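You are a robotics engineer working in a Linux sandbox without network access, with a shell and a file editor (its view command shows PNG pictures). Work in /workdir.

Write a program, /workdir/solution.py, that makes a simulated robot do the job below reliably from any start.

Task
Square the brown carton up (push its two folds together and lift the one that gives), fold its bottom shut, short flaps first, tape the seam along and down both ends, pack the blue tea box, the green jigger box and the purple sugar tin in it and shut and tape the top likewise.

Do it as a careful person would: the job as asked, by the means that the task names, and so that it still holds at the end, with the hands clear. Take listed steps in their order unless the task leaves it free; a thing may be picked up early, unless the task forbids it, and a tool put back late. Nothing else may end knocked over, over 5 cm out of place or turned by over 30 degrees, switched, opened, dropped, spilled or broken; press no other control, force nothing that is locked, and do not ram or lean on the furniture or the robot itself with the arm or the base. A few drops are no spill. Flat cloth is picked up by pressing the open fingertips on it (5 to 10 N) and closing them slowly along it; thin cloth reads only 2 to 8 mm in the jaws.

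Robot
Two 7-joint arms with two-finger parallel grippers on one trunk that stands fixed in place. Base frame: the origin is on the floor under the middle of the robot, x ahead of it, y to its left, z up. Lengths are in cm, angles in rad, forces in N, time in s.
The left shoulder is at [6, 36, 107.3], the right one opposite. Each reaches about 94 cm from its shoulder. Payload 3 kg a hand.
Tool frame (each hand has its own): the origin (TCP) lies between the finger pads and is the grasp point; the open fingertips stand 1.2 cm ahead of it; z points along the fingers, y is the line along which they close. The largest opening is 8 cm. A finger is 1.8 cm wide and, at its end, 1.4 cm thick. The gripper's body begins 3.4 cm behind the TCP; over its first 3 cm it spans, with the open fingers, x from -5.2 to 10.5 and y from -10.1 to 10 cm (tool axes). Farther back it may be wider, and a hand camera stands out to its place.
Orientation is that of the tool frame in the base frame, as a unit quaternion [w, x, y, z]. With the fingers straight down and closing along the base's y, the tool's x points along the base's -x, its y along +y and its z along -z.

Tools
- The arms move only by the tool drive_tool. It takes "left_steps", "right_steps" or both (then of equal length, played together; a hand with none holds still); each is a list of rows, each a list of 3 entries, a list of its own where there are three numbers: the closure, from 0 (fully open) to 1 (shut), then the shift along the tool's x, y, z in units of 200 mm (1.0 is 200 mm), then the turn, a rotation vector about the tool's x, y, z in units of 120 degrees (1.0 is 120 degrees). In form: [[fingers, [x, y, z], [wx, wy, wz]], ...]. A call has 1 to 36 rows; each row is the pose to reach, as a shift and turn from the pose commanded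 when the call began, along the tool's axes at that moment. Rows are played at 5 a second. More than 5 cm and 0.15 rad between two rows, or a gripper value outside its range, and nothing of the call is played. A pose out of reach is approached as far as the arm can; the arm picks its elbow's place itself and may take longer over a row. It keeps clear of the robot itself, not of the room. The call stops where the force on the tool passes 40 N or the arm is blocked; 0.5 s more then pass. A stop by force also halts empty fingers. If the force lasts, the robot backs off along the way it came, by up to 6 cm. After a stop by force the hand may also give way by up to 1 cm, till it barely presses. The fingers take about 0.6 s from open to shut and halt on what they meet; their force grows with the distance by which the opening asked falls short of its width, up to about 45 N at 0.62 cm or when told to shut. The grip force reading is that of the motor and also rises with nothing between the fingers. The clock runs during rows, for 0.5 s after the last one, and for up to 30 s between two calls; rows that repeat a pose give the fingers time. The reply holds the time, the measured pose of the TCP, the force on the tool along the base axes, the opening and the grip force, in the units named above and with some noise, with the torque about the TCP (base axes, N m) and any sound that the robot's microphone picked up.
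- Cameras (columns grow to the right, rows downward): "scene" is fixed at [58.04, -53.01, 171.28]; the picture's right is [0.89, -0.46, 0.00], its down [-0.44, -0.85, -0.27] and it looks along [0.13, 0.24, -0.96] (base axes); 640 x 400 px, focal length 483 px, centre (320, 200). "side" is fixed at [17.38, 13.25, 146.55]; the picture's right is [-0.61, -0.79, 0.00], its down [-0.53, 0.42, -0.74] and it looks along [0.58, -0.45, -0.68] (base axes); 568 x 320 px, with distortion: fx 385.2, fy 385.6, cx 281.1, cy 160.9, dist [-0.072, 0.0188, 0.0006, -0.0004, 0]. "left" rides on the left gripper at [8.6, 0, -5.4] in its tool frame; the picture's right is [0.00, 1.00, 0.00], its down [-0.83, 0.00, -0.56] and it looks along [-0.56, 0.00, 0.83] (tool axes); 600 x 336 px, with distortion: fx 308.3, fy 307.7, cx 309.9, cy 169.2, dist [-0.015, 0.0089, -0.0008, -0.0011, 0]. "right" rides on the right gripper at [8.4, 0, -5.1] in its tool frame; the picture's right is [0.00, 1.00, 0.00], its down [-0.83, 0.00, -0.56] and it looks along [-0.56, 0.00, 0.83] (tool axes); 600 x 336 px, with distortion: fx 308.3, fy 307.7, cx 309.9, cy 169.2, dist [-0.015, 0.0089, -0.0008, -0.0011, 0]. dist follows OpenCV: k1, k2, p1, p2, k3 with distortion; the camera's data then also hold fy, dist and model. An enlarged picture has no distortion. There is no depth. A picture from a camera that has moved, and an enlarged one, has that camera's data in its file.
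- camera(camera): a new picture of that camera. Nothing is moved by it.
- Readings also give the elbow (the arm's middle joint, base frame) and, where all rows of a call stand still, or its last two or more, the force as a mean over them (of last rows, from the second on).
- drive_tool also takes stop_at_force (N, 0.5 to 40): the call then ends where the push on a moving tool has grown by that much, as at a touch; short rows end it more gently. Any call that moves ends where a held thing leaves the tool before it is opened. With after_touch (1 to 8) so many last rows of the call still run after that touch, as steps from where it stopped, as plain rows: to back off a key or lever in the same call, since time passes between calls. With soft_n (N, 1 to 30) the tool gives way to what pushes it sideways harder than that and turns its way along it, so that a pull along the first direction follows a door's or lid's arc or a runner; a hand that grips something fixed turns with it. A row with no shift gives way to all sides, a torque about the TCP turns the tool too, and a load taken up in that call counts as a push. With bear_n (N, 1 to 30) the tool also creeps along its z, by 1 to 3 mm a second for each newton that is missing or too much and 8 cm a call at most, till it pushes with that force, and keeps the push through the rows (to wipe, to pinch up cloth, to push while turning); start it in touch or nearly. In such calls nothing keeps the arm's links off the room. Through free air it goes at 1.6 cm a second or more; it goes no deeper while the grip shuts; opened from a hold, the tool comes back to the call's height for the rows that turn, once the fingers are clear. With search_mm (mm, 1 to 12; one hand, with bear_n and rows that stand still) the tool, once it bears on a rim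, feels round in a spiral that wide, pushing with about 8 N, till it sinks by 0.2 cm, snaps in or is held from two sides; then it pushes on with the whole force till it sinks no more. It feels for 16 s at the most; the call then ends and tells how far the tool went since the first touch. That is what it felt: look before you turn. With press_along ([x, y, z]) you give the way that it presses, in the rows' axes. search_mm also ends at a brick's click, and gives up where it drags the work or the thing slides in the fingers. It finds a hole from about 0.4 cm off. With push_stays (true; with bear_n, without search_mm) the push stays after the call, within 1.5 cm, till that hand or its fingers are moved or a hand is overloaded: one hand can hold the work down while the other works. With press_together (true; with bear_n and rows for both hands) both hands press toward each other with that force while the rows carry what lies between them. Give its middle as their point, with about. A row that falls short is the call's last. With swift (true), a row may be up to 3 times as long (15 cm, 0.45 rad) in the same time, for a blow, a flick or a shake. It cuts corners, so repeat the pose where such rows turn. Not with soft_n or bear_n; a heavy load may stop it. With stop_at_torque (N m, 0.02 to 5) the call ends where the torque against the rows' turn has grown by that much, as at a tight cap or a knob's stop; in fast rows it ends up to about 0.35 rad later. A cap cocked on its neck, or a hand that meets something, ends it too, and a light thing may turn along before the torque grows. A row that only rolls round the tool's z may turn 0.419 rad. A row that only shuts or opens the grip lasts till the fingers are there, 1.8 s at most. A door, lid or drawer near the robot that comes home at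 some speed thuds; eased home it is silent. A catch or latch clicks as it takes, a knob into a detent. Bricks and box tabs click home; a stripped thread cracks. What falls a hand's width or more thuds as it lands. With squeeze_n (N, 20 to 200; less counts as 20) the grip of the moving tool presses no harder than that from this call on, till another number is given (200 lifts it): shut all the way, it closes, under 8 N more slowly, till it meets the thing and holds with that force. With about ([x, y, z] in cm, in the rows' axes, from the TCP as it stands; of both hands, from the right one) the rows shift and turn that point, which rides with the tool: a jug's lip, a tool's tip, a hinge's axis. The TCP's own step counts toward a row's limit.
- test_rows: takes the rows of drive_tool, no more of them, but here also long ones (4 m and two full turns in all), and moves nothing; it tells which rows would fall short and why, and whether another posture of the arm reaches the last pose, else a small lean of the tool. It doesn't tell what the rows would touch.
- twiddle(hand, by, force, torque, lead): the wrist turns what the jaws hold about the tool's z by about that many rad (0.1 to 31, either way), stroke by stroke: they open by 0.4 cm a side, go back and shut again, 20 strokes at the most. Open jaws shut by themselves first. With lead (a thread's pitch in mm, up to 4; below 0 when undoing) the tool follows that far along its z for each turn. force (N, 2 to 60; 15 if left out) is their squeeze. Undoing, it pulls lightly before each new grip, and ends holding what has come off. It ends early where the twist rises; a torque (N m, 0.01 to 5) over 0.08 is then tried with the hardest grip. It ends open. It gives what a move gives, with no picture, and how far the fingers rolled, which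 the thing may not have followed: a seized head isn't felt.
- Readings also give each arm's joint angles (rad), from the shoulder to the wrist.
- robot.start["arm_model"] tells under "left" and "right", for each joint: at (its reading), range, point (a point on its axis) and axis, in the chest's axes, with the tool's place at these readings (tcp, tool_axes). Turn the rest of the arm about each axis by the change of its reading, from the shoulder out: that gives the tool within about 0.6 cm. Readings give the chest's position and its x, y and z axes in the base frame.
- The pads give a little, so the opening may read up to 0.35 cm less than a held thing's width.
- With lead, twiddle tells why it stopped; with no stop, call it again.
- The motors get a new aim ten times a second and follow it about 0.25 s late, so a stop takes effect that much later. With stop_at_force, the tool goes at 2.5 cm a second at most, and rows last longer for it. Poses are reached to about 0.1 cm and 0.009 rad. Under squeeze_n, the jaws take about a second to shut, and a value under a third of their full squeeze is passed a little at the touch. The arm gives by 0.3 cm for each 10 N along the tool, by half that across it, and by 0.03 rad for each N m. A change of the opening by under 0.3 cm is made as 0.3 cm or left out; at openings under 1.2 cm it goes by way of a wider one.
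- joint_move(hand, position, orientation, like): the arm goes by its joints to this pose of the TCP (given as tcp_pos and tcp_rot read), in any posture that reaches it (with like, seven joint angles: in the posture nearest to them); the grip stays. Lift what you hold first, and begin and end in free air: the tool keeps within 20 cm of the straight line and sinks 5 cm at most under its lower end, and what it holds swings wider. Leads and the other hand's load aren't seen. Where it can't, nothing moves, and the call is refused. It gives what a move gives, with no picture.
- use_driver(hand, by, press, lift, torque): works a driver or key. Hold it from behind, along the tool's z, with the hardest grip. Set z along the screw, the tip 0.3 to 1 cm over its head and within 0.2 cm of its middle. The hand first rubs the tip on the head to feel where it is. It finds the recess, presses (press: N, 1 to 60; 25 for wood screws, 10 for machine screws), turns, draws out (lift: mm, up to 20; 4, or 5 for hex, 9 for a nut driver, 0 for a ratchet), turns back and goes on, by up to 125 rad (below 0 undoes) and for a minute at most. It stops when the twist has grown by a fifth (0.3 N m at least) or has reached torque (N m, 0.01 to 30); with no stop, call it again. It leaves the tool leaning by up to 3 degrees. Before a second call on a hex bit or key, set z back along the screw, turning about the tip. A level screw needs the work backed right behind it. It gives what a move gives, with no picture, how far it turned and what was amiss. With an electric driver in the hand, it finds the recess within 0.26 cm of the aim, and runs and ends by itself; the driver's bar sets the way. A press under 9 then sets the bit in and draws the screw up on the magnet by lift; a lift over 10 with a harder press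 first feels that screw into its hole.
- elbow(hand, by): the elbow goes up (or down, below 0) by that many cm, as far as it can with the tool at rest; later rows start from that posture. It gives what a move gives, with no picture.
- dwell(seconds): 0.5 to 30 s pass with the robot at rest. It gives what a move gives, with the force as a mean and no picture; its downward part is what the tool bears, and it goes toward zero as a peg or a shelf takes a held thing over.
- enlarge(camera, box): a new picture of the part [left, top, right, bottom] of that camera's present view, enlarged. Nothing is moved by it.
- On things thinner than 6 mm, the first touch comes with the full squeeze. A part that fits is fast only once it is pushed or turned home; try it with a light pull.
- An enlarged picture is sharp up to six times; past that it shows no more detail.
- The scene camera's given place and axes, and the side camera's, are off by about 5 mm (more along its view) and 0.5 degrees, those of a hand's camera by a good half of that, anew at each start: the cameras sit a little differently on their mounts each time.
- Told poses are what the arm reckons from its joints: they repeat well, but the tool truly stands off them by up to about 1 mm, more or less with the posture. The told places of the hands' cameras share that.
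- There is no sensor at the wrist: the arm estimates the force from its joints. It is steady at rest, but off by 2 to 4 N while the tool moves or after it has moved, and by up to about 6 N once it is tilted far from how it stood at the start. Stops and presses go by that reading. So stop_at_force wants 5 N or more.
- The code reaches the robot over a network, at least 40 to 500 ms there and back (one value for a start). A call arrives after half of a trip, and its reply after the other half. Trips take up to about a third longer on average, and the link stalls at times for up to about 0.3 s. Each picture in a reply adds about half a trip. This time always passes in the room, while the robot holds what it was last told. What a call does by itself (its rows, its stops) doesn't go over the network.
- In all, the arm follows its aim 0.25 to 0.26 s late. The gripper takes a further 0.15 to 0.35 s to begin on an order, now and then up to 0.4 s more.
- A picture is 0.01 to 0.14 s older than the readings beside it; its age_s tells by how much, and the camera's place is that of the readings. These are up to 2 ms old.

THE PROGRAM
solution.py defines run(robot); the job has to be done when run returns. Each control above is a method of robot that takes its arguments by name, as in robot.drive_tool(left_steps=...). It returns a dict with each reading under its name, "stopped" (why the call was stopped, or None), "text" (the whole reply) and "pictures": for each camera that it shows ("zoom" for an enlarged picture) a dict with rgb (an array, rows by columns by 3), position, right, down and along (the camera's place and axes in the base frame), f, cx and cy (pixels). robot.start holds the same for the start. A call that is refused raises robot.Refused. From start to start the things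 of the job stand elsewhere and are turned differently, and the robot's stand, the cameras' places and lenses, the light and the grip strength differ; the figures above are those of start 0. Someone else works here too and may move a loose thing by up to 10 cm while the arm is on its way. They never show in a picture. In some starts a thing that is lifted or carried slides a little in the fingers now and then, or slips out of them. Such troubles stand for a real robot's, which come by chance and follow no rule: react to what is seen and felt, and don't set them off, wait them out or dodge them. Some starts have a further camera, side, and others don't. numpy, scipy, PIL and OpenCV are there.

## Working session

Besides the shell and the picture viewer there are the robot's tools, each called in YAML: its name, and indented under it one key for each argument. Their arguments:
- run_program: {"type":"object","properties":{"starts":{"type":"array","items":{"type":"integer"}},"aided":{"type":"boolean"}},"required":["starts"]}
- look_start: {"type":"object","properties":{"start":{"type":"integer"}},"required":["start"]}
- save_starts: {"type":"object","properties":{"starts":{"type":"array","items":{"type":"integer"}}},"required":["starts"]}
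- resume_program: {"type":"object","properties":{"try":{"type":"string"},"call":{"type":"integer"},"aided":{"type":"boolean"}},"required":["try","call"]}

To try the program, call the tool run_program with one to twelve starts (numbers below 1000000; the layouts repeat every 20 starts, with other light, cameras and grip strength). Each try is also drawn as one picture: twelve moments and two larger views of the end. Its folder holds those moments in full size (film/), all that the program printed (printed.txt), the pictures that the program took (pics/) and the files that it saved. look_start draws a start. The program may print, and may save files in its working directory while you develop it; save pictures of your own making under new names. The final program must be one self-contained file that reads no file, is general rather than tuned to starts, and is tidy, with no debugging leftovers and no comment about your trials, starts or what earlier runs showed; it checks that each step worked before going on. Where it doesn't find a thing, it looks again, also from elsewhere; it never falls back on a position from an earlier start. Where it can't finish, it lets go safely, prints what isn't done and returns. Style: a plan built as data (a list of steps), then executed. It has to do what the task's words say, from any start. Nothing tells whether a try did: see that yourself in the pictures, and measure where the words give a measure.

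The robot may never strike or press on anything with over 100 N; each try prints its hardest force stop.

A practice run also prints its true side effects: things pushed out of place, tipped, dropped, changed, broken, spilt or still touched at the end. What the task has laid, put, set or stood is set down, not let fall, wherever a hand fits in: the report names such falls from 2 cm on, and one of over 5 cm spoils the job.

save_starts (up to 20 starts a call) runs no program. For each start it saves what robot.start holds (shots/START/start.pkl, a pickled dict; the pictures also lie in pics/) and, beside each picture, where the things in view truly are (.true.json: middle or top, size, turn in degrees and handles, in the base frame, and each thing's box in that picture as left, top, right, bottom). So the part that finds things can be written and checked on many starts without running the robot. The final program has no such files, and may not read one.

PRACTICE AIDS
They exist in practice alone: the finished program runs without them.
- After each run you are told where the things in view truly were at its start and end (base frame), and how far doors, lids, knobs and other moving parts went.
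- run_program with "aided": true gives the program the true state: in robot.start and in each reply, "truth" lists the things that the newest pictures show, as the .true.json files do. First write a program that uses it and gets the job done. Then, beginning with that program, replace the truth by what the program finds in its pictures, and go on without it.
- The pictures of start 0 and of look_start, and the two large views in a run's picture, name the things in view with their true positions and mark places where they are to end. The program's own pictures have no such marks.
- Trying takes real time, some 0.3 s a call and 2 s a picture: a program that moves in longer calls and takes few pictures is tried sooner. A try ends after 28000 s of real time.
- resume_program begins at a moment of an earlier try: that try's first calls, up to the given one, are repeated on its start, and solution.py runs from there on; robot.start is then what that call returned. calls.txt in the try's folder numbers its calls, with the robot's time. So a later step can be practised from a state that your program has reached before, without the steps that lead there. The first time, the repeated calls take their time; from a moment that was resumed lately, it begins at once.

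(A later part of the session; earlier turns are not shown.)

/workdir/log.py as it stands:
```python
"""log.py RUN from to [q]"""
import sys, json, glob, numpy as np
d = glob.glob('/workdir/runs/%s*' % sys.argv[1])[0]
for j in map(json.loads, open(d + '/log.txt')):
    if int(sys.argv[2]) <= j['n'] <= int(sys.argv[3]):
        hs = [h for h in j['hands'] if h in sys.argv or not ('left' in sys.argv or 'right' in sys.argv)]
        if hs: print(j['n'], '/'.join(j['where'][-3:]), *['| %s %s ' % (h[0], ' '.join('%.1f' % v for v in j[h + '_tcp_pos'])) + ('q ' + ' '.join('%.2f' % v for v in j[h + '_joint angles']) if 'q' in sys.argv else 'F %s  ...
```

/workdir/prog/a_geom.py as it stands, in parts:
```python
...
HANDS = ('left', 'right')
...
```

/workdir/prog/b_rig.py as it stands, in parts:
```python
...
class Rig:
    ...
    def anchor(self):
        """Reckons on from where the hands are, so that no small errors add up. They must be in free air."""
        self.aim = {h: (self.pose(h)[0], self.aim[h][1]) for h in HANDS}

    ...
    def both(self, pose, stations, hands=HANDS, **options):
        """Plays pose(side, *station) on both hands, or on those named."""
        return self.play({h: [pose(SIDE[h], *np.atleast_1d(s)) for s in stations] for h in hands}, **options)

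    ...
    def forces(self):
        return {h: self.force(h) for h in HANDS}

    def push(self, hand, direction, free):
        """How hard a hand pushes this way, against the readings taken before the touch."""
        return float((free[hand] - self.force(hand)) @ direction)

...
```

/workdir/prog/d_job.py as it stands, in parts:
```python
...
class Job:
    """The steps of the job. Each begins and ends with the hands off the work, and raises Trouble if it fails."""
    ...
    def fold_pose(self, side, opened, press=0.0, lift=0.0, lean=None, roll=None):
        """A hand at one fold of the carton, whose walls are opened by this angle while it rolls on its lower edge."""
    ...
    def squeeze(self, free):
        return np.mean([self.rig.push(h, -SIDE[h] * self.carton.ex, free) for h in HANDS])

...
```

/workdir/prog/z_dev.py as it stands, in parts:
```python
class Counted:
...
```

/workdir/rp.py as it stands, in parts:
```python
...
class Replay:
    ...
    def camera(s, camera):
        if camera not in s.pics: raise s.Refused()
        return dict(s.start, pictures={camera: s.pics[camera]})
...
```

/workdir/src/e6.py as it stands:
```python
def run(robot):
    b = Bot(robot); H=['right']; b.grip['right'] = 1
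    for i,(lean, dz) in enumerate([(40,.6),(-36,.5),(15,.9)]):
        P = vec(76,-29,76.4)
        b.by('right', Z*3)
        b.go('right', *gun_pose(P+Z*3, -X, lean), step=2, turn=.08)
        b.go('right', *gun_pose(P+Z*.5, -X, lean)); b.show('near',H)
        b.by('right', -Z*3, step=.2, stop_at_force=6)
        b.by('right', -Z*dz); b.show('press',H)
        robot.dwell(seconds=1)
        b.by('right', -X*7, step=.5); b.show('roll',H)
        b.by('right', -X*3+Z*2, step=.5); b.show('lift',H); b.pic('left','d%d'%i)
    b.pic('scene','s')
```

```bash
cd /workdir && cat sq.py; cat ex/e6.py; python3 sq.py 095 2>&1 | head -90
```

```text
import json,glob,sys,numpy as np
from scipy.spatial.transform import Rotation
for pre in sys.argv[1:]:
  for d in sorted(glob.glob('runs/%s*'%pre)):
    L=[json.loads(l) for l in open(d+'/log.txt')]
    idx=[i for i,j in enumerate(L) if ('square_up' in j['where'] or not j['where']) and len(j['hands'])==2 and j['right_tcp_pos'][2]<75.9 and L[min(i+1,len(L)-1)]['right_tcp_pos'][2]>76 and abs(j['left_force'][1])>20]
    for i in idx[:3]:
        j=L[i]; k=i
        while abs(L[k]['left_force'][1])>8: k-=1
        def tilt(j,h):
            w,x,y,z=j[h+'_tcp_rot']; R=Rotation.from_quat([x,y,z,w]).as_matrix(); return np.degrees([R[2,0],R[2,1]])
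        n=L[i+1]
        print(d[5:], j['n'], 'z0 %.2f %.2f'%(L[k]['left_tcp_pos'][2],L[k]['right_tcp_pos'][2]), 'Fz0 %2.0f %2.0f'%(L[k]['left_force'][2]-L[k-1]['left_force'][2],L[k]['right_force'][2]-L[k-1]['right_force'][2]),
          'z %.2f %.2f'%(j['left_tcp_pos'][2],j['right_tcp_pos'][2]),'F %.0f Fz %2.0f %2.0f'%(j['left_force'][1],j['left_force'][2],j['right_force'][2]), 'tilt %4.1f %4.1f | %4.1f %4.1f'%(*tilt(j,'left'),*tilt(j,'right')), 'next F %.0f'%n['left_force'][1], 'then %.0f'%L[min(i+3,len(L)-1)]['left_force'][1])
def run(robot):
    robot = Counted(robot, 152)
    job = Job(robot); rig = job.rig
    job.carton = Place(66.71, -13.55, -84.9)
    rig.closure = {h: .35 for h in HANDS}
    def pose(side, a, press, ll=0, lr=0, lift=0):
        p, R = job.fold_pose(side, a, press, lift)
        tip = p + R @ vec(-TIP_HALF, 0, TIP - (0.27 if side < 0 else 0.65))
        R2 = rot(job.carton.ey, side * (ll if side < 0 else lr)) @ R
        return tip - R2 @ R.T @ (tip - p), R2
    def wall():
        T = {t['name']: t for t in robot.camera(camera='scene')['truth']}
        return [round(v['now'], 1) for n, v in T.items() if 'left wall' in n or 'right wall' in n]
    def tilt():
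        return [round(math.degrees(math.asin(-rig.pose(h)[1][:, 2] @ job.carton.ex * SIDE[h])), 1) for h in HANDS]
    rig.both(pose, [(2, -1.3, 0, 0, 2), (2, -1.3, 0, 0, 1.5)], step=1.0)
    free = rig.forces()
    for F, zl, zr, drag in TRIALS:
        def P(side, a, press, down=0): return pose(side, a, press, 0, 0, zl - down if side < 0 else zr)
        rig.both(P, [(2, -1.3)], step=0.25)
        press = F * 0.052 - 0.05
        rig.both(P, [(2, press)], step=0.25)
        rig.both(P, [(2, press, drag)], step=0.25)
        f0 = job.squeeze(free)
        way = [(k, press, drag) for k in range(3, 9)]
        rig.both(P, way)
        w = wall()
        print('F%d' % F, zl, zr, drag, 'f %.0f->%.0f' % (f0, job.squeeze(free)), 'Fz %.0f z %.2f' % (rig.force('left')[2], rig.pose('left')[0][2]), w[0], end='; ')
        if max(w) > 3.5: return
        rig.both(P, way[::-1] + [(2, press), (2, -0.3), (2, -1.3)], step=0.5)
095_start200 186 z0 75.56 75.38 Fz0 -1 -0 z 75.52 75.50 F 34 Fz  5  0 tilt  1.1 -0.2 |  0.6  0.0 next F 7 then 5
095_start201 128 z0 75.55 75.34 Fz0 -0 -0 z 75.52 75.52 F 31 Fz 13 -0 tilt  1.1 -0.2 |  0.6  0.0 next F 8 then 5
095_start203 108 z0 75.53 75.38 Fz0 -0  0 z 75.53 75.51 F 32 Fz  7  2 tilt  1.1 -0.3 |  0.7 -0.1 next F 8 then 6
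095_start205 132 z0 75.40 75.44 Fz0  1  1 z 75.47 75.55 F 32 Fz  7 -1 tilt  0.7 -0.4 |  0.6  0.0 next F 7 then 4
095_start206 115 z0 75.58 75.34 Fz0 -2 -1 z 75.56 75.45 F 33 Fz  7  1 tilt  1.5 -0.6 |  0.8  0.0 next F 7 then 6
095_start209 111 z0 75.56 75.40 Fz0  2  0 z 75.51 75.57 F 33 Fz  9 -0 tilt  1.5 -0.4 |  0.9 -0.0 next F 8 then 3
095_start210 105 z0 75.60 75.45 Fz0  0  0 z 75.61 75.46 F 31 Fz  6 -0 tilt  0.8 -0.5 |  0.9 -0.0 next F 6 then 5
095_start211 143 z0 75.54 75.38 Fz0  0 -1 z 75.54 75.49 F 32 Fz  8 -0 tilt  0.9 -0.4 |  0.6  0.1 next F 8 then 4
095_start214 104 z0 75.48 75.40 Fz0 -0 -2 z 75.56 75.48 F 32 Fz  4  1 tilt  1.4 -0.4 |  0.9  0.3 next F 11 then 24
095_start214 125 z0 75.54 75.42 Fz0 -1  2 z 75.53 75.46 F 32 Fz  3  1 tilt  1.2 -0.2 |  0.9  0.1 next F 10 then 25
095_start214 145 z0 75.59 75.40 Fz0 -4  0 z 75.52 75.45 F 32 Fz  5  4 tilt  1.3 -0.3 |  0.6  0.1 next F 7 then 1
095_start215 164 z0 75.53 75.45 Fz0 -1  0 z 75.55 75.48 F 32 Fz  7  0 tilt  1.0 -0.1 |  0.8  0.0 next F 11 then 23
095_start215 185 z0 75.48 75.39 Fz0 -1  1 z 75.48 75.43 F 32 Fz  6  1 tilt  1.1 -0.1 |  0.8 -0.1 next F 8 then 7
095_start216 128 z0 75.58 75.40 Fz0  0 -0 z 75.55 75.54 F 33 Fz  8  1 tilt  1.1 -0.2 |  0.8 -0.1 next F 8 then 6
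095_start218 100 z0 75.55 75.37 Fz0 -0 -1 z 75.50 75.54 F 32 Fz  8  0 tilt  1.2 -0.4 |  0.7 -0.1 next F 6 then 5
```

```bash
cd /workdir && python3 log.py 095_start214 99 150 q 2>&1 | cut -c1-210 | head -70; python3 lg2.py 095
```

```text
100 square_up | l 65.8 -1.5 77.0 q 0.52 0.90 0.05 1.50 -0.05 0.75 -0.91 | r 68.5 -37.8 76.8 q -0.04 0.70 0.01 1.89 -0.02 0.55 -1.66  
101 square_up | l 65.9 -1.4 75.5 q 0.54 0.93 0.02 1.48 -0.02 0.73 -0.92 | r 68.5 -37.7 75.4 q -0.04 0.74 0.01 1.88 -0.02 0.53 -1.66  
102 square_up | l 66.3 -2.8 75.6 q 0.56 0.97 0.02 1.41 -0.03 0.78 -0.90 | r 68.4 -36.5 75.5 q -0.01 0.73 0.01 1.89 -0.03 0.53 -1.62  
103 square_up | l 66.4 -2.9 75.6 q 0.56 0.97 0.02 1.40 -0.04 0.79 -0.90 | r 68.3 -36.5 75.5 q -0.01 0.73 0.00 1.89 -0.03 0.53 -1.61  
104 square_up | l 66.4 -2.9 75.6 q 0.56 0.98 0.01 1.40 -0.04 0.79 -0.90 | r 68.3 -36.5 75.5 q -0.01 0.73 0.00 1.89 -0.03 0.53 -1.61  
105 square_up | l 66.1 -2.3 76.8 q 0.55 0.93 0.02 1.45 -0.03 0.78 -0.90 | r 68.3 -35.8 80.3 q 0.01 0.62 -0.01 1.92 -0.01 0.60 -1.63  
106 square_up | l 66.1 -2.2 79.0 q 0.50 0.87 0.07 1.52 0.00 0.73 -0.95 | r 68.3 -35.9 81.1 q -0.01 0.61 0.01 1.93 0.02 0.61 -1.66  
107 square_up | l 66.3 -2.3 81.3 q 0.46 0.81 0.11 1.56 0.04 0.70 -1.00 | r 68.4 -36.1 81.8 q -0.04 0.59 0.03 1.93 0.04 0.63 -1.68  
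108 square_up/retracing | l 66.3 -2.8 75.5 q 0.55 0.97 0.03 1.41 -0.05 0.79 -0.90 | r 68.3 -36.2 77.1 q 0.01 0.69 -0.01 1.91 -0.02 0.55 -1.62  stopped in row 20 (left hand): the force on the to
109 let_go/rest/rise | l 66.3 -2.7 101.0 q 0.52 0.59 0.07 1.37 -0.05 1.20 -0.90 | r 68.3 -36.4 101.1 q -0.02 0.28 0.02 1.85 -0.02 1.00 -1.63  
110 let_go/rest/travel | l 46.0 30.1 106.0 q 0.33 -0.43 -0.17 2.54 -0.08 1.03 0.22 | r 44.1 -46.1 106.0 q -0.20 -0.46 -0.06 2.57 -0.03 1.03 -0.24  
111 square_up/approach/travel | l 65.9 -1.4 88.6 q 0.48 0.69 0.10 1.54 -0.08 0.91 -0.90 | r 68.5 -37.9 88.5 q -0.08 0.47 0.05 1.92 -0.04 0.75 -1.65  
112 square_up/approach | l 65.9 -1.3 79.6 q 0.48 0.85 0.09 1.52 -0.10 0.77 -0.89 | r 68.6 -37.9 79.5 q -0.05 0.65 0.02 1.90 -0.02 0.59 -1.66  
113 to/approach/rise | l 65.9 -1.3 88.0 q 0.49 0.70 0.08 1.55 -0.07 0.90 -0.90 | r 68.5 -37.9 88.1 q -0.06 0.48 0.03 1.93 -0.02 0.74 -1.66  
114 to/approach/travel | l 65.9 -1.3 88.6 q 0.49 0.69 0.08 1.54 -0.07 0.91 -0.90 | r 68.5 -37.9 88.4 q -0.06 0.47 0.04 1.93 -0.02 0.75 -1.66  
115 close_in/to/approach | l 65.9 -1.3 79.5 q 0.49 0.85 0.08 1.52 -0.09 0.77 -0.89 | r 68.5 -37.9 79.4 q -0.07 0.65 0.04 1.91 -0.04 0.59 -1.65  
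120 square_up | l 66.2 -1.9 77.0 q 0.50 0.92 0.08 1.47 -0.09 0.76 -0.90 | r 68.2 -38.5 76.9 q -0.07 0.70 0.03 1.90 -0.04 0.55 -1.64  
121 square_up | l 66.2 -1.9 75.5 q 0.50 0.95 0.08 1.46 -0.10 0.74 -0.90 | r 68.1 -38.3 75.4 q -0.07 0.73 0.03 1.89 -0.04 0.52 -1.63  
122 square_up | l 66.5 -3.4 75.5 q 0.52 0.98 0.08 1.39 -0.10 0.78 -0.88 | r 68.0 -37.0 75.4 q -0.04 0.72 0.03 1.90 -0.05 0.52 -1.60  
123 square_up | l 66.6 -3.4 75.5 q 0.52 0.99 0.07 1.37 -0.11 0.80 -0.88 | r 68.0 -37.0 75.4 q -0.04 0.73 0.02 1.90 -0.05 0.52 -1.59  
124 square_up | l 66.7 -3.4 75.5 q 0.52 0.99 0.07 1.37 -0.11 0.80 -0.88 | r 68.0 -37.0 75.4 q -0.04 0.73 0.02 1.90 -0.05 0.52 -1.59  
125 square_up | l 66.7 -3.5 75.5 q 0.52 0.99 0.07 1.36 -0.11 0.81 -0.88 | r 68.1 -37.1 75.5 q -0.04 0.73 0.02 1.90 -0.05 0.52 -1.59  
126 square_up | l 66.3 -2.9 76.8 q 0.51 0.94 0.08 1.42 -0.10 0.79 -0.88 | r 68.1 -36.4 80.3 q -0.02 0.62 0.02 1.93 -0.03 0.59 -1.61  
127 square_up | l 66.4 -2.8 78.9 q 0.46 0.88 0.13 1.49 -0.07 0.74 -0.93 | r 68.0 -36.5 81.0 q -0.04 0.60 0.04 1.94 -0.01 0.61 -1.63  
128 square_up | l 66.6 -2.9 81.3 q 0.41 0.83 0.17 1.54 -0.03 0.71 -0.97 | r 68.0 -36.7 81.8 q -0.07 0.59 0.05 1.94 0.02 0.61 -1.66  
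129 square_up/retracing | l 66.6 -3.4 75.5 q 0.51 0.99 0.09 1.37 -0.12 0.80 -0.88 | r 68.0 -36.9 76.9 q -0.03 0.69 0.01 1.91 -0.04 0.54 -1.60  stopped in row 22 (left hand): the force on the to
130 let_go/rest/rise | l 66.7 -3.3 101.0 q 0.48 0.62 0.13 1.33 -0.09 1.21 -0.90 | r 68.1 -37.0 101.1 q -0.06 0.27 0.05 1.87 -0.03 1.00 -1.61  
131 let_go/rest/travel | l 45.9 30.0 106.0 q 0.26 -0.43 -0.11 2.54 -0.05 1.03 0.20 | r 44.0 -46.1 105.9 q -0.23 -0.46 -0.03 2.57 -0.01 1.03 -0.25  
132 square_up/approach/travel | l 66.2 -1.9 88.6 q 0.45 0.71 0.14 1.51 -0.12 0.93 -0.89 | r 68.2 -38.4 88.4 q -0.11 0.47 0.07 1.93 -0.04 0.75 -1.63  
133 square_up/approach | l 66.3 -2.0 79.7 q 0.45 0.87 0.13 1.49 -0.14 0.79 -0.87 | r 68.2 -38.5 79.4 q -0.08 0.64 0.04 1.92 -0.04 0.58 -1.64  
134 to/approach/rise | l 66.2 -1.9 88.0 q 0.44 0.72 0.15 1.51 -0.12 0.92 -0.88 | r 68.1 -38.4 87.9 q -0.10 0.47 0.06 1.94 -0.04 0.73 -1.64  
135 to/approach/travel | l 66.2 -1.9 88.5 q 0.44 0.72 0.15 1.51 -0.12 0.93 -0.88 | r 68.2 -38.3 88.4 q -0.10 0.46 0.06 1.94 -0.04 0.74 -1.64  
136 close_in/to/approach | l 66.2 -1.9 79.5 q 0.47 0.87 0.12 1.49 -0.12 0.79 -0.88 | r 68.2 -38.4 79.4 q -0.09 0.64 0.06 1.92 -0.06 0.58 -1.62  
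141 square_up | l 66.7 -2.6 77.0 q 0.47 0.94 0.12 1.42 -0.13 0.79 -0.89 | r 68.0 -39.0 76.9 q -0.10 0.69 0.05 1.91 -0.06 0.54 -1.62  
142 square_up | l 66.7 -2.7 75.6 q 0.48 0.97 0.12 1.41 -0.13 0.77 -0.89 | r 68.1 -39.0 75.4 q -0.10 0.73 0.05 1.89 -0.06 0.52 -1.62  
143 square_up | l 66.9 -4.1 75.5 q 0.50 1.01 0.11 1.33 -0.14 0.81 -0.87 | r 67.9 -37.7 75.4 q -0.07 0.73 0.04 1.90 -0.07 0.52 -1.58  
144 square_up | l 67.0 -4.1 75.5 q 0.50 1.02 0.11 1.32 -0.14 0.83 -0.87 | r 68.0 -37.8 75.4 q -0.07 0.73 0.04 1.90 -0.07 0.52 -1.58  
145 square_up | l 67.1 -4.1 75.5 q 0.50 1.02 0.11 1.32 -0.15 0.83 -0.87 | r 68.0 -37.8 75.5 q -0.07 0.73 0.04 1.90 -0.07 0.52 -1.58  
146 square_up | l 66.8 -3.8 76.8 q 0.49 0.97 0.12 1.38 -0.14 0.81 -0.88 | r 68.0 -36.9 80.2 q -0.05 0.62 0.04 1.94 -0.04 0.59 -1.59  
147 square_up | l 66.7 -3.8 79.1 q 0.44 0.91 0.16 1.45 -0.10 0.76 -0.92 | r 68.0 -36.8 81.0 q -0.08 0.60 0.06 1.94 -0.01 0.60 -1.62  
148 square_up | l 66.8 -4.7 81.5 q 0.40 0.87 0.21 1.48 -0.06 0.73 -0.95 | r 68.0 -36.3 81.7 q -0.09 0.59 0.08 1.94 0.01 0.62 -1.64  
149 square_up | l 66.8 -5.3 82.8 q 0.35 0.85 0.26 1.51 -0.01 0.69 -1.00 | r 68.0 -35.3 83.0 q -0.10 0.56 0.11 1.94 0.04 0.64 -1.65  
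150 square_up | l 66.8 -6.0 84.1 q 0.31 0.83 0.31 1.53 0.03 0.65 -1.04 | r 67.9 -34.0 84.3 q -0.11 0.54 0.13 1.95 0.06 0.66 -1.65  
```

View /workdir/v/m.png

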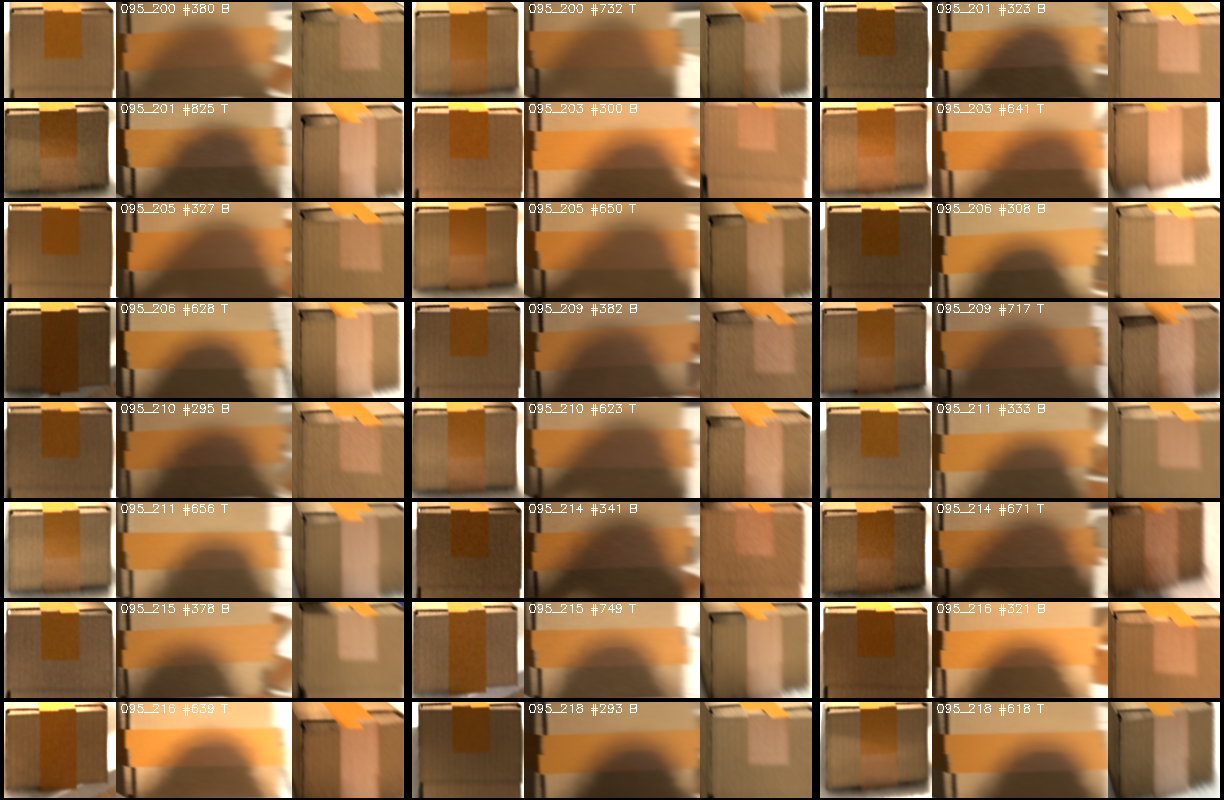

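```bash
cd /workdir && cat exp.py; cat prog/z_dev.py | head -80; python3 log.py 095_start214 92 100 q | cut -c1-150; grep -n "" runs/095_start214/calls.txt | sed -n 94,102p | cut -c1-160; head -c 600 runs/095_start214/sight.txt
```

```text
"""exp.py FILE: solution.py = program + z_dev helpers + FILE's run()"""
import sys, subprocess
subprocess.run(['./build'] + sys.argv[2:])
open('solution.py', 'a').write('\n\n' + open(sys.argv[1]).read())


class Counted:
    def __init__(self, robot, n):
        self.robot, self.n, self.start, self.Refused, self.truth = robot, n, robot.start, robot.Refused, {}
    def __getattr__(self, name):
        def call(**kw):
            self.n += 1
            r = getattr(self.robot, name)(**kw)
            if name == 'camera':
                if kw['camera'] == 'scene': self.truth = {}
                self.truth.update({t['name']: t for t in r.get('truth') or []})
            if name in ('drive_tool', 'joint_move'):
                with open('log.txt', 'a') as f:
                    import sys, json
                    fr, where = sys._getframe(1), []
                    while fr: where.append(fr.f_code.co_name); fr = fr.f_back
                    f.write(json.dumps({'n': self.n, 'where': [w for w in where[::-1] if w not in ('run', '<module>', 'play', 'attempt', 'traced', 'go', 'both') and w[0] != '_' and w != 'run_path'], 'hands': [h for h in HANDS if h + '_steps' in kw or kw.get('hand') == h], 'heard': r.get('heard'), 'stopped': r['stopped'], 'clock': r.get('clock'),
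                                        **{k: v for k, v in r.items() if k.startswith(HANDS)}}) + '\n')
            return r
        return call


def view_pose(target, az, el, dist):
    R = upright(az + 180, el - 56)
    return target - (heading(az) * cosd(el) - Z * sind(el)) * dist - R @ vec(8.5, 0, -5.2), R


def inspect(job):
    rig, c = job.rig, job.carton
    rig.rest()
    for h, t, az, el, d in (('left', c.at(-9.85, 0, job.top - 4), c.yaw - 15, 33, 25), ('right', c.at(9.85, 0, job.top - 4), c.yaw + 125, 48, 25)):
        try:
            p, R = view_pose(t, az, el, d)
            rig.travel({h: rig.above(h, p, R, job.top + 12)}, 0); rig.go(h, p, R)
            rig.robot.enlarge(camera=h, box=[160, 60, 460, 280])
            rig.rest()
        except Trouble as e: print('inspect', e)
    print('carton', *np.round(c.c[:2], 2), round(c.yaw, 1))


def drops(job, robot, count):
    rig = job.rig; rng = np.random.default_rng(int(abs(job.carton.c[0]) * 1000))
    for i in range(count):
        try:
            job.find_gun(); job.move_carton('taping'); job.take_gun(); way = job.gun_way(job.gun); kind = rng.choice(['down', 'far1', 'far2', 'far2', 'back']); k = rng.uniform(0, 1)
            mix = lambda a, b, k: (a[0] + (b[0] - a[0]) * k, a[1] @ spin(rotvec_of(a[1].T @ b[1]) * k))
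            f1 = job.roller(14, -4.3, 5, -13)
            a, b = {'down': (way[-1], way[-3]), 'far1': (way[-1], f1), 'far2': (f1, job.roller(13.5, -4.3, 5)), 'back': (job.roller(-4, -3, 5, -19), way[-1])}[kind]
            if kind[:3] == 'far':
                R = rot(job.carton.ey, -12) @ upright(job.carton.yaw + 180); rig.rise(['left'], job.top + 10); job.hold_down(-7, 0, R)
            if kind in ('back', 'far2'): rig.play({'right': [a]})
            rig.play({'right': [mix(a, b, max(0, k - .15)), (*mix(a, b, k), 0.3), (*mix(a, b, min(1, k + .15)), 0.3)]}, step=2.5)
            note('DROP', kind, round(k, 2), 'call', robot.n); job.let_go()
        except Trouble as e: note('  drop trouble', repr(e)); job.let_go()
        def traced(job):
            try: job.put_gun_back()
            except Exception as e:
                import traceback; note('  TROUBLE', robot.n, repr(e), [f.name for f in traceback.extract_tb(e.__traceback__)][1:]); raise
        if not attempt(job, 'recover', traced): print('drop', i, 'not recovered'); return
    print('all drops recovered')


def note(*a):
    with open('sight.txt', 'a') as f: print(*a, file=f)


def spy(robot, name):
    plain = getattr(Sight, name)
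    def finder(self, pictures, *a):
        import time
        DEBUG.clear(); t0 = time.process_time(); p = plain(self, pictures, *a); T = robot.truth; t = None
        near = a[-1] if a and isinstance(a[-1], Place) else None
        if name == 'carton' and a[0] == FLAT: return p
        key = a[0] if name == 'item' else 'teal tape gun' if name == 'gun' else 'brown carton'
        found, lie = p, ''
        if name == 'gun':
            near = a[-1] and a[-1].place
            if p: p, lie = p.place, p.side
        if name in ('item', 'gun', 'flat', 'carton') and key in T:
92 square_up/approach | l 65.8 -1.0 79.6 q 0.53 0.84 0.03 1.54 -0.04 0.77 -0.93 | r 68.1 -37.3 79.3 q -0.01 0.64 -0.01 1.92 0.00 0.58 -1.66  
93 to/approach/rise | l 65.8 -1.0 88.0 q 0.52 0.69 0.04 1.56 -0.04 0.90 -0.93 | r 68.1 -37.3 88.0 q -0.02 0.47 0.00 1.94 -0.00 0.73 -1.65  
94 to/approach/travel | l 65.8 -1.0 88.5 q 0.52 0.69 0.05 1.55 -0.04 0.91 -0.93 | r 68.2 -37.3 88.4 q -0.02 0.46 0.00 1.94 -0.00 0.74 -1.65  
95 close_in/to/approach | l 65.8 -1.0 79.5 q 0.52 0.84 0.05 1.53 -0.05 0.77 -0.92 | r 68.2 -37.3 79.4 q -0.03 0.64 0.01 1.92 -0.01 0.58 -1.65  
100 square_up | l 65.8 -1.5 77.0 q 0.52 0.90 0.05 1.50 -0.05 0.75 -0.91 | r 68.5 -37.8 76.8 q -0.04 0.70 0.01 1.89 -0.02 0.55 -1.66  
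94:94 133.2 s drive_tool
95:95 134.3 s drive_tool
96:96 134.4 s camera
97:97 134.6 s camera
98:98 134.7 s camera
99:99 134.8 s camera
100:100 136.5 s drive_tool
101:101 138.5 s drive_tool
102:102 141.1 s drive_tool
0 find the carton and the things (call 0, t=0)
  #6 table_edge  52.5 []    0.0s
  #6 item blue  (80.63, -2.47, 163.0 deg) [0.85 0.82 -0.32]    0.2s
  #6 item green (66.75, -0.95, -3.0 deg) [0.80 0.85 -0.39]    0.1s
  #6 item purpl (67.94, -10.62, 0.0 deg) [0.67 0.75 -0.31]    0.0s
  #6 flat  (70.86, -31.83, -111.9 deg) [0.91 0.97 0.63]    0.2s
1 set the things aside (call 6, t=4)
  #12 item green (66.44, -0.96, -0.5 deg) [0.79 0.84 -0.48]    0.2s
  #29 item blue  (80.73, -2.63, 166.0 deg) [0.86 0.86 -0.29]    0.1s
  #46 item purpl (68.19, -10.88, 0.0 deg) [0.67 0.79 -0.38]    0.0s
  #62 item b
```

```bash
cd /workdir && grep -n "#99\|#119\|#140" runs/095_start214/sight.txt; grep -n "#15[0-9]\|#16[0-3]" runs/095_start215/sight.txt; python3 log.py 095_start215 155 165 q | cut -c1-150
cat > ex/e7.py <<'EOF'
def run(robot):
    robot = Counted(robot, CALL)
    job = Job(robot); rig = job.rig
    job.carton = CARTON
    rig.closure = {h: .35 for h in HANDS}
    def wall():
        T = {t['name']: t for t in robot.camera(camera='scene')['truth']}
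        return [round(v['now'], 1) for n, v in T.items() if 'left wall' in n or 'right wall' in n]
    def pose(side, a, press, lift=0): return job.fold_pose(side, a, press, lift)
    rig.both(pose, [(2, -1.3, 2), (2, -1.3, 1.5)], step=1.0)
    rig.anchor()
    free = rig.forces()
    for F, zl, zr, drag in TRIALS:
        def P(side, a, press, down=0): return pose(side, a, press, zl - down if side < 0 else zr)
        rig.both(P, [(2, -1.3)], step=0.25)
        press = F * 0.04 - 0.2
        for _ in range(3):
            rig.both(P, [(2, press)], step=0.25)
            lack = F - job.squeeze(free)
            if abs(lack) < 1.0: break
            press += min(0.6, 0.038 * lack)
        fa = rig.push('left', -Z, free)
        rig.both(P, [(2, press, drag)], step=0.25)
        f0, fb = job.squeeze(free), rig.push('left', -Z, free)
        way = [(k, press, drag) for k in range(3, 9)]
        rig.both(P, way)
        w = wall()
        print('F%d' % F, zl, zr, drag, 'f %.0f->%.0f' % (f0, job.squeeze(free)), 'Fz %.0f %.0f %.0f z %.2f' % (fa, fb, rig.push('left', -Z, free), rig.pose('left')[0][2]), w[0], end='; ')
        if max(w) > 3.5: return
        rig.both(P, [(k, min(press, 0.7), drag) for k in range(8, 1, -1)] + [(2, -0.3), (2, -1.3)], step=0.5)
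EOF
```

```text
19:  #99 flat  (66.71, -13.11, -85.9 deg) [0.94 0.71 0.37]    0.2s
21:  #119 flat  (66.81, -13.66, -86.9 deg) [0.94 0.73 0.31]    0.2s
23:  #140 flat  (67.10, -14.35, -87.9 deg) [0.93 0.74 0.35]    0.2s
27:  #150 flat  (71.59, -5.58, -84.9 deg) [0.99 0.58 2.19]    0.2s
28:  #159 flat  (71.76, -6.66, -85.0 deg) [0.96 0.60 0.33]    0.2s
155 close_in/to/approach | l 70.5 6.1 79.5 q 0.35 0.86 0.10 1.50 -0.11 0.78 -0.98 | r 73.8 -30.2 79.3 q -0.03 0.79 0.13 1.66 -0.13 0.71 -1.50  
160 square_up | l 70.6 5.0 77.0 q 0.37 0.93 0.10 1.45 -0.12 0.77 -0.97 | r 73.9 -31.2 76.9 q -0.04 0.84 0.12 1.64 -0.14 0.68 -1.51  
161 square_up | l 70.8 5.0 75.5 q 0.37 0.97 0.10 1.42 -0.12 0.75 -0.97 | r 73.9 -31.3 75.5 q -0.04 0.87 0.12 1.62 -0.14 0.66 -1.51  
162 square_up | l 71.1 3.5 75.5 q 0.39 1.00 0.10 1.35 -0.12 0.80 -0.96 | r 73.8 -30.1 75.5 q -0.01 0.87 0.11 1.62 -0.15 0.66 -1.47  
163 square_up | l 71.2 3.5 75.6 q 0.39 1.00 0.09 1.34 -0.13 0.81 -0.95 | r 73.9 -30.1 75.5 q -0.01 0.87 0.11 1.62 -0.15 0.66 -1.46  
164 square_up | l 71.2 3.5 75.5 q 0.39 1.01 0.09 1.34 -0.13 0.81 -0.95 | r 73.8 -30.1 75.5 q -0.01 0.87 0.10 1.62 -0.15 0.66 -1.46  
165 square_up | l 71.0 4.0 76.8 q 0.38 0.96 0.10 1.39 -0.12 0.80 -0.96 | r 73.8 -29.4 80.3 q -0.02 0.77 0.13 1.66 -0.14 0.72 -1.47  
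```

```bash
cd /workdir && (echo "CALL=99; CARTON=Place(66.71,-13.11,-85.9)
TRIALS=[(F,0.3,0,d) for F in (18,22,26,30,33) for d in (0.3,0.55)]"; cat ex/e7.py) > ex/t.py && python3 exp.py ex/t.py
```

```text
(no output)
```

resume_program:
  try: "095_start214"
  call: 99
  aided: true

```text
start 214: the program crashed; ended at 243 s after 78 calls; force stops 1, the hardest at 40 N; side effects: kit carton right is still touched; kit carton back is still touched; kit carton left is still touched; picture: runs/096_start214/film.png
truly, at the start (base frame, cm): brown carton middle [71.0, -32.0, 74.2], turned -111.0 degrees; blue tea box middle [80.7, -2.6, 76.1], turned 165.0 degrees; brown carton inside top [66.8, -30.3, 80.8], turned -111.0 degrees; green jigger box middle [66.5, -1.2, 76.1], turned 180.0 degrees; purple sugar tin middle [68.0, -11.1, 76.0], turned -33.0 degrees; brown carton back bottom flap middle [58.4, -41.0, 75.0], turned to 0.0 degrees (shut 90.0, open 0.0); brown carton front bottom flap middle [63.2, -28.9, 74.2], turned to 0.0 degrees (shut 90.0, open 0.0); brown carton back wall middle [66.2, -44.0, 75.0], turned to 178.0 degrees (shut 90.0, open 0.0); brown carton left bottom flap middle [64.6, -26.2, 74.8], turned to 0.0 degrees (shut 90.0, open 0.0); brown carton left wall middle [72.1, -29.1, 74.8], turned to 2.0 degrees (shut 90.0, open 0.0); brown carton back top flap middle [74.0, -47.1, 75.0], turned to 0.0 degrees (shut 90.0, open 0.0); brown carton front top flap middle [78.8, -35.0, 74.2], turned to 0.0 degrees (shut 90.0, open 0.0); brown carton left top flap middle [79.5, -32.1, 74.8], turned to 0.0 degrees (shut 90.0, open 0.0)
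truly, at the end (base frame, cm): brown carton middle [68.0, -13.2, 74.2], turned -86.0 degrees; blue tea box middle [70.0, 25.1, 76.1], turned 89.0 degrees; brown carton inside top [63.6, -13.5, 80.9], turned -86.0 degrees; green jigger box middle [60.0, 25.0, 76.1], turned -90.0 degrees; purple sugar tin middle [80.0, 24.8, 76.0], turned 57.0 degrees; brown carton left wall middle [67.8, -10.2, 74.8], turned to 2.0 degrees (shut 90.0, open 0.0); brown carton right wall middle [69.1, -29.2, 74.4], turned to 2.0 degrees (shut 90.0, open 0.0); brown carton right bottom flap middle [61.1, -29.7, 74.4], turned to -0.0 degrees (shut 90.0, open 0.0); brown carton left bottom flap middle [59.9, -10.7, 74.8], turned to 0.0 degrees (shut 90.0, open 0.0); brown carton back wall middle [68.9, -26.2, 75.0], turned to 178.0 degrees (shut 90.0, open 0.0); brown carton left top flap middle [75.8, -9.7, 74.8], turned to 0.0 degrees (shut 90.0, open 0.0); brown carton right top flap middle [77.0, -28.7, 74.4], turned to -0.0 degrees (shut 90.0, open 0.0); brown carton back bottom flap middle [60.5, -26.7, 75.0], turned to 0.0 degrees (shut 90.0, open 0.0); brown carton front bottom flap middle [59.7, -13.7, 74.2], turned to 0.0 degrees (shut 90.0, open 0.0); brown carton front top flap middle [76.4, -12.7, 74.2], turned to 0.0 degrees (shut 90.0, open 0.0); brown carton back top flap middle [77.2, -25.6, 75.0], turned to 0.0 degrees (shut 90.0, open 0.0)
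truly, parts that move: brown carton back bottom flap turns from 90 (shut) to 0 (open) degrees: 0 at the start, 0 to 0 on the way, 0 at the end; brown carton front bottom flap turns from 90 (shut) to 0 (open) degrees: 0 at the start, 0 to 0 on the way, 0 at the end; brown carton back wall turns from 90 (shut) to 0 (open) degrees: 178 at the start, 177.6 to 178 on the way, 178 at the end; brown carton left bottom flap turns from 90 (shut) to 0 (open) degrees: 0 at the start, 0 to 0 on the way, 0 at the end; brown carton left wall turns from 90 (shut) to 0 (open) degrees: 2 at the start, 2 to 2.4 on the way, 2 at the end; brown carton back top flap turns from 90 (shut) to 0 (open) degrees: 0 at the start, 0 to 0 on the way, 0 at the end; brown carton front top flap turns from 90 (shut) to 0 (open) degrees: 0 at the start, 0 to 0 on the way, 0 at the end; brown carton left top flap turns from 90 (shut) to 0 (open) degrees: 0 at the start, 0 to 0 on the way, 0 at the end
F18 0.3 0 0.3 f 18->19 Fz 2 7 7 z 75.55 2.1; F18 0.3 0 0.55 f 20->19 Fz 4 13 12 z 75.51 2.1; F22 0.3 0 0.3 f 22->22 Fz 4 8 7 z 75.55 2.1; F22 0.3 0 0.55 f 23->24 Fz 5 14 15 z 75.53 2.1; F26 0.3 0 0.3 f 26->27 Fz 4 7 9 z 75.54 2.1; F26 0.3 0 0.55 f 28->29 Fz 5 15 15 z 75.53 2.1; F30 0.3 0 0.3 f 31->31 Fz 6 10 9 z 75.55 2.1; F30 0.3 0 0.55 f 31->31 Fz 7 16 15 z 75.55 2.1; F33 0.3 0 0.3 f 35->34 Fz 2 9 8 z 75.53 2.1; Traceback (most recent call last):
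  File "<frozen runpy>", line 203, in _run_module_as_main
  File "<frozen runpy>", line 88, in _run_code
  File "solution.py", line 2109, in run
    rig.both(P, [(2, press, drag)], step=0.25)
    ~~~~~~~~^^^^^^^^^^^^^^^^^^^^^^^^^^^^^^^^^^
  File "solution.py", line 308, in both
    return self.play({h: [pose(SIDE[h], *np.atleast_1d(s)) for s in stations] for h in hands}, **options)
           ~~~~~~~~~^^^^^^^^^^^^^^^^^^^^^^^^^^^^^^^^^^^^^^^^^^^^^^^^^^^^^^^^^^^^^^^^^^^^^^^^^^^^^^^^^^^^^
  File "solution.py", line 267, in play
    need('stop_at_force' in options, 'a move was stopped: %s' % stopped)
    ~~~~^^^^^^^^^^^^^^^^^^^^^^^^^^^^^^^^^^^^^^^^^^^^^^^^^^^^^^^^^^^^^^^^
  File "solution.py", line 131, in need
    raise Trouble(complaint)
<run_path>.Trouble: a move was stopped: stopped in row 3 (left hand): the force on the tool passed its limit at 40 N (the readings are from after the stop); the commanded pose is now the measured one
```

```bash
cd /workdir && cat > ex/e7.py <<'EOF'
def run(robot):
    robot = Counted(robot, CALL)
    job = Job(robot); rig = job.rig
    job.carton = CARTON
    rig.closure = {h: .35 for h in HANDS}
    def wall():
        T = {t['name']: t for t in robot.camera(camera='scene')['truth']}
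        return [round(v['now'], 1) for n, v in T.items() if 'left wall' in n or 'right wall' in n]
    def pose(side, a, press, lift=0): return job.fold_pose(side, a, press, lift)
    rig.both(pose, [(2, -1.3, 2), (2, -1.3, 1.5)], step=1.0)
    rig.anchor()
    free = rig.forces()
    for F, zl, zr, drag in TRIALS:
        def P(side, a, press, down=0): return pose(side, a, press, zl - down if side < 0 else zr)
        try:
            rig.both(P, [(2, -1.3)], step=0.25)
            press = F * 0.04 - 0.2
            for _ in range(3):
                rig.both(P, [(2, press)], step=0.25)
                lack = F - job.squeeze(free)
                if abs(lack) < 1.5: break
                press += min(0.4, 0.038 * lack)
            rig.both(P, [(2, press, drag)], step=0.25)
            f0, fb = job.squeeze(free), rig.push('left', -Z, free)
            way = [(k, press, drag) for k in range(3, TOP + 1)]
            rig.both(P, way)
            f1 = job.squeeze(free)
            print('F%d' % F, zl, zr, drag, '%.0f>%.0f' % (f0, f1), 'Fz%.0f z%.2f' % (fb, rig.pose('left')[0][2]), end='; ')
            if f1 < f0 - 2.5:
                w = wall(); print(w)
                if max(w) > 3.5: return
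            rig.both(P, [(k, min(press, 0.7), drag) for k in range(TOP, 1, -1)] + [(2, -0.3), (2, -1.3)], step=0.5)
        except Trouble:
            print('stop', end='; '); rig.both(P, [(2, -1.3)], step=0.25)
EOF
(echo "CALL=99; CARTON=Place(66.71,-13.11,-85.9); TOP=8
TRIALS=[(F,zl,zr,0.3) for F in (20,25,30) for zl in (0.1,0.3,0.45) for zr in (0,0.4,0.6)]"; cat ex/e7.py) > ex/t.py && python3 exp.py ex/t.py
```

```text
(no output)
```

resume_program:
  try: "095_start214"
  call: 99
  aided: true

```text
start 214: the program ran to its end; ended at 447 s after 191 calls; force stops 1, the hardest at 47 N; side effects: kit carton left is still touched; picture: runs/097_start214/film.png
truly, at the start (base frame, cm): brown carton middle [71.0, -32.0, 74.2], turned -111.0 degrees; blue tea box middle [80.7, -2.6, 76.1], turned 165.0 degrees; brown carton inside top [66.8, -30.3, 80.8], turned -111.0 degrees; green jigger box middle [66.5, -1.2, 76.1], turned 180.0 degrees; purple sugar tin middle [68.0, -11.1, 76.0], turned -33.0 degrees; brown carton back bottom flap middle [58.4, -41.0, 75.0], turned to 0.0 degrees (shut 90.0, open 0.0); brown carton front bottom flap middle [63.2, -28.9, 74.2], turned to 0.0 degrees (shut 90.0, open 0.0); brown carton back wall middle [66.2, -44.0, 75.0], turned to 178.0 degrees (shut 90.0, open 0.0); brown carton left bottom flap middle [64.6, -26.2, 74.8], turned to 0.0 degrees (shut 90.0, open 0.0); brown carton left wall middle [72.1, -29.1, 74.8], turned to 2.0 degrees (shut 90.0, open 0.0); brown carton back top flap middle [74.0, -47.1, 75.0], turned to 0.0 degrees (shut 90.0, open 0.0); brown carton front top flap middle [78.8, -35.0, 74.2], turned to 0.0 degrees (shut 90.0, open 0.0); brown carton left top flap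 middle [79.5, -32.1, 74.8], turned to 0.0 degrees (shut 90.0, open 0.0)
truly, at the end (base frame, cm): brown carton middle [66.7, -8.5, 74.2], turned -87.0 degrees; blue tea box middle [70.0, 25.1, 76.1], turned 89.0 degrees; brown carton inside top [62.3, -8.8, 80.8], turned -87.0 degrees; green jigger box middle [60.0, 25.0, 76.1], turned -90.0 degrees; purple sugar tin middle [80.0, 24.8, 76.0], turned 57.0 degrees; brown carton left wall middle [66.6, -5.5, 74.8], turned to 2.0 degrees (shut 90.0, open 0.0); brown carton left bottom flap middle [58.6, -6.0, 74.8], turned to -0.0 degrees (shut 90.0, open 0.0); brown carton left top flap middle [74.5, -5.0, 74.8], turned to 0.1 degrees (shut 90.0, open 0.0); brown carton front bottom flap middle [58.4, -9.0, 74.2], turned to 0.2 degrees (shut 90.0, open 0.0); brown carton front top flap middle [75.1, -8.0, 74.2], turned to 0.1 degrees (shut 90.0, open 0.0); brown carton back wall middle [67.5, -21.5, 75.0], turned to 178.0 degrees (shut 90.0, open 0.0); brown carton back bottom flap middle [59.1, -22.0, 75.0], turned to 0.5 degrees (shut 90.0, open 0.0); brown carton back top flap middle [75.9, -21.0, 75.0], turned to 0.6 degrees (shut 90.0, open 0.0); teal tape gun middle [75.0, -70.1, 76.9], turned 10.0 degrees; leaflet middle [102.3, -37.2, 87.3], turned -92.0 degrees
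truly, parts that move: brown carton back bottom flap turns from 90 (shut) to 0 (open) degrees: 0 at the start, 0 to 0.5 on the way, 0.5 at the end; brown carton front bottom flap turns from 90 (shut) to 0 (open) degrees: 0 at the start, 0 to 0.2 on the way, 0.2 at the end; brown carton back wall turns from 90 (shut) to 0 (open) degrees: 178 at the start, 171.7 to 178 on the way, 178 at the end; brown carton left bottom flap turns from 90 (shut) to 0 (open) degrees: 0 at the start, 0 to 0 on the way, -0 at the end; brown carton left wall turns from 90 (shut) to 0 (open) degrees: 2 at the start, 2 to 8.4 on the way, 2 at the end; brown carton back top flap turns from 90 (shut) to 0 (open) degrees: 0 at the start, 0 to 0.6 on the way, 0.6 at the end; brown carton front top flap turns from 90 (shut) to 0 (open) degrees: 0 at the start, 0 to 0.1 on the way, 0.1 at the end; brown carton left top flap turns from 90 (shut) to 0 (open) degrees: 0 at the start, 0 to 0.1 on the way, 0.1 at the end
F20 0.1 0 0.3 20>19 Fz11 z75.44; F20 0.1 0.4 0.3 20>18 Fz10 z75.43; F20 0.1 0.6 0.3 20>20 Fz9 z75.45; F20 0.3 0 0.3 21>22 Fz9 z75.58; F20 0.3 0.4 0.3 21>19 Fz8 z75.57; F20 0.3 0.6 0.3 20>18 Fz9 z75.55; F20 0.45 0 0.3 9>11 Fz10 z76.05; F20 0.45 0.4 0.3 10>11 Fz11 z76.06; F20 0.45 0.6 0.3 6>2 Fz11 z75.97; [2.0, 2.0]
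F25 0.1 0 0.3 12>13 Fz18 z76.03; F25 0.1 0.4 0.3 14>14 Fz17 z76.05; F25 0.1 0.6 0.3 13>14 Fz20 z76.05; F25 0.3 0 0.3 12>13 Fz16 z76.02; F25 0.3 0.4 0.3 12>12 Fz15 z76.07; F25 0.3 0.6 0.3 10>11 Fz13 z76.07; stop; F25 0.45 0 0.3 8>9 Fz11 z76.09; F25 0.45 0.4 0.3 9>9 Fz14 z76.09; F25 0.45 0.6 0.3 6>8 Fz10 z76.07; F30 0.1 0 0.3 12>3 Fz20 z75.97; [2.0, 2.0]
F30 0.1 0.4 0.3 14>14 Fz19 z76.06; F30 0.1 0.6 0.3 12>13 Fz18 z76.07; F30 0.3 0 0.3 12>13 Fz16 z76.05; F30 0.3 0.4 0.3 12>12 Fz16 z76.08; F30 0.3 0.6 0.3 11>11 Fz16 z76.06; F30 0.45 0 0.3 9>10 Fz11 z76.11; F30 0.45 0.4 0.3 7>8 Fz12 z76.10; F30 0.45 0.6 0.3 8>10 Fz12 z76.07;
```

```bash
cd /workdir && (echo "CALL=99; CARTON=Place(66.71,-13.11,-85.9); TOP=8
TRIALS=[(F,zl,zr,0.3) for F in (24,28,32) for zl in (0.1,0.25) for zr in (-0.1,0.2,0.4,0.55)]"; cat ex/e7.py) > ex/t.py && python3 exp.py ex/t.py
```

```text
(no output)
```

resume_program:
  try: "095_start214"
  call: 99

```text
start 214: the program ran to its end; ended at 406 s after 168 calls; force stops 0; side effects: none; picture: runs/098_start214/film.png
truly, at the start (base frame, cm): brown carton middle [71.0, -32.0, 74.2], turned -111.0 degrees; blue tea box middle [80.7, -2.6, 76.1], turned 165.0 degrees; brown carton inside top [66.8, -30.3, 80.8], turned -111.0 degrees; green jigger box middle [66.5, -1.2, 76.1], turned 180.0 degrees; purple sugar tin middle [68.0, -11.1, 76.0], turned -33.0 degrees; brown carton back bottom flap middle [58.4, -41.0, 75.0], turned to 0.0 degrees (shut 90.0, open 0.0); brown carton front bottom flap middle [63.2, -28.9, 74.2], turned to 0.0 degrees (shut 90.0, open 0.0); brown carton back wall middle [66.2, -44.0, 75.0], turned to 178.0 degrees (shut 90.0, open 0.0); brown carton left bottom flap middle [64.6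, -26.2, 74.8], turned to 0.0 degrees (shut 90.0, open 0.0); brown carton left wall middle [72.1, -29.1, 74.8], turned to 2.0 degrees (shut 90.0, open 0.0); brown carton back top flap middle [74.0, -47.1, 75.0], turned to 0.0 degrees (shut 90.0, open 0.0); brown carton front top flap middle [78.8, -35.0, 74.2], turned to 0.0 degrees (shut 90.0, open 0.0); brown carton left top flap middle [79.5, -32.1, 74.8], turned to 0.0 degrees (shut 90.0, open 0.0)
truly, at the end (base frame, cm): brown carton middle [68.2, -13.0, 74.2], turned -86.0 degrees; blue tea box middle [70.0, 25.1, 76.1], turned 89.0 degrees; brown carton inside top [63.7, -13.3, 80.8], turned -86.0 degrees; green jigger box middle [60.0, 25.0, 76.1], turned -90.0 degrees; purple sugar tin middle [80.0, 24.8, 76.0], turned 57.0 degrees; brown carton left wall middle [68.0, -10.0, 74.8], turned to 2.0 degrees (shut 90.0, open 0.0); brown carton right wall middle [69.3, -29.0, 74.4], turned to 2.0 degrees (shut 90.0, open 0.0); brown carton left bottom flap middle [60.0, -10.6, 74.8], turned to 0.0 degrees (shut 90.0, open 0.0); brown carton right bottom flap middle [61.4, -29.6, 74.4], turned to -0.0 degrees (shut 90.0, open 0.0); brown carton back wall middle [69.1, -26.0, 75.0], turned to 178.0 degrees (shut 90.0, open 0.0); brown carton left top flap middle [75.9, -9.4, 74.8], turned to 0.0 degrees (shut 90.0, open 0.0); brown carton right top flap middle [77.3, -28.4, 74.4], turned to -0.0 degrees (shut 90.0, open 0.0); brown carton back bottom flap middle [60.8, -26.6, 75.0], turned to 0.0 degrees (shut 90.0, open 0.0); brown carton front bottom flap middle [59.8, -13.6, 74.2], turned to 0.0 degrees (shut 90.0, open 0.0); brown carton front top flap middle [76.5, -12.4, 74.2], turned to 0.0 degrees (shut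 90.0, open 0.0); brown carton back top flap middle [77.5, -25.4, 75.0], turned to 0.0 degrees (shut 90.0, open 0.0)
truly, parts that move: brown carton back bottom flap turns from 90 (shut) to 0 (open) degrees: 0 at the start, 0 to 0 on the way, 0 at the end; brown carton front bottom flap turns from 90 (shut) to 0 (open) degrees: 0 at the start, 0 to 0 on the way, 0 at the end; brown carton back wall turns from 90 (shut) to 0 (open) degrees: 178 at the start, 170.7 to 178 on the way, 178 at the end; brown carton left bottom flap turns from 90 (shut) to 0 (open) degrees: 0 at the start, 0 to 0 on the way, 0 at the end; brown carton left wall turns from 90 (shut) to 0 (open) degrees: 2 at the start, 2 to 9.4 on the way, 2 at the end; brown carton back top flap turns from 90 (shut) to 0 (open) degrees: 0 at the start, 0 to 0 on the way, 0 at the end; brown carton front top flap turns from 90 (shut) to 0 (open) degrees: 0 at the start, 0 to 0 on the way, 0 at the end; brown carton left top flap turns from 90 (shut) to 0 (open) degrees: 0 at the start, 0 to 0 on the way, 0 at the end
F24 0.1 -0.1 0.3 24>23 Fz11 z75.46; F24 0.1 0.2 0.3 25>25 Fz12 z75.42; F24 0.1 0.4 0.3 24>24 Fz12 z75.43; F24 0.1 0.55 0.3 24>24 Fz12 z75.39; F24 0.25 -0.1 0.3 24>24 Fz10 z75.55; F24 0.25 0.2 0.3 25>26 Fz13 z75.55; F24 0.25 0.4 0.3 25>26 Fz13 z75.54; F24 0.25 0.55 0.3 24>24 Fz12 z75.51; F28 0.1 -0.1 0.3 28>28 Fz12 z75.38; F28 0.1 0.2 0.3 28>29 Fz13 z75.37; F28 0.1 0.4 0.3 28>28 Fz14 z75.42; F28 0.1 0.55 0.3 29>28 Fz12 z75.40; F28 0.25 -0.1 0.3 28>28 Fz13 z75.51; F28 0.25 0.2 0.3 28>28 Fz10 z75.51; F28 0.25 0.4 0.3 28>27 Fz12 z75.53; F28 0.25 0.55 0.3 29>27 Fz13 z75.53; F32 0.1 -0.1 0.3 33>32 Fz14 z75.38; F32 0.1 0.2 0.3 32>31 Fz14 z75.43; F32 0.1 0.4 0.3 33>32 Fz13 z75.41; F32 0.1 0.55 0.3 32>33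 Fz13 z75.39; F32 0.25 -0.1 0.3 33>32 Fz12 z75.51; F32 0.25 0.2 0.3 31>30 Fz12 z75.50; F32 0.25 0.4 0.3 32>32 Fz12 z75.56; F32 0.25 0.55 0.3 33>32 Fz14 z75.54;
```

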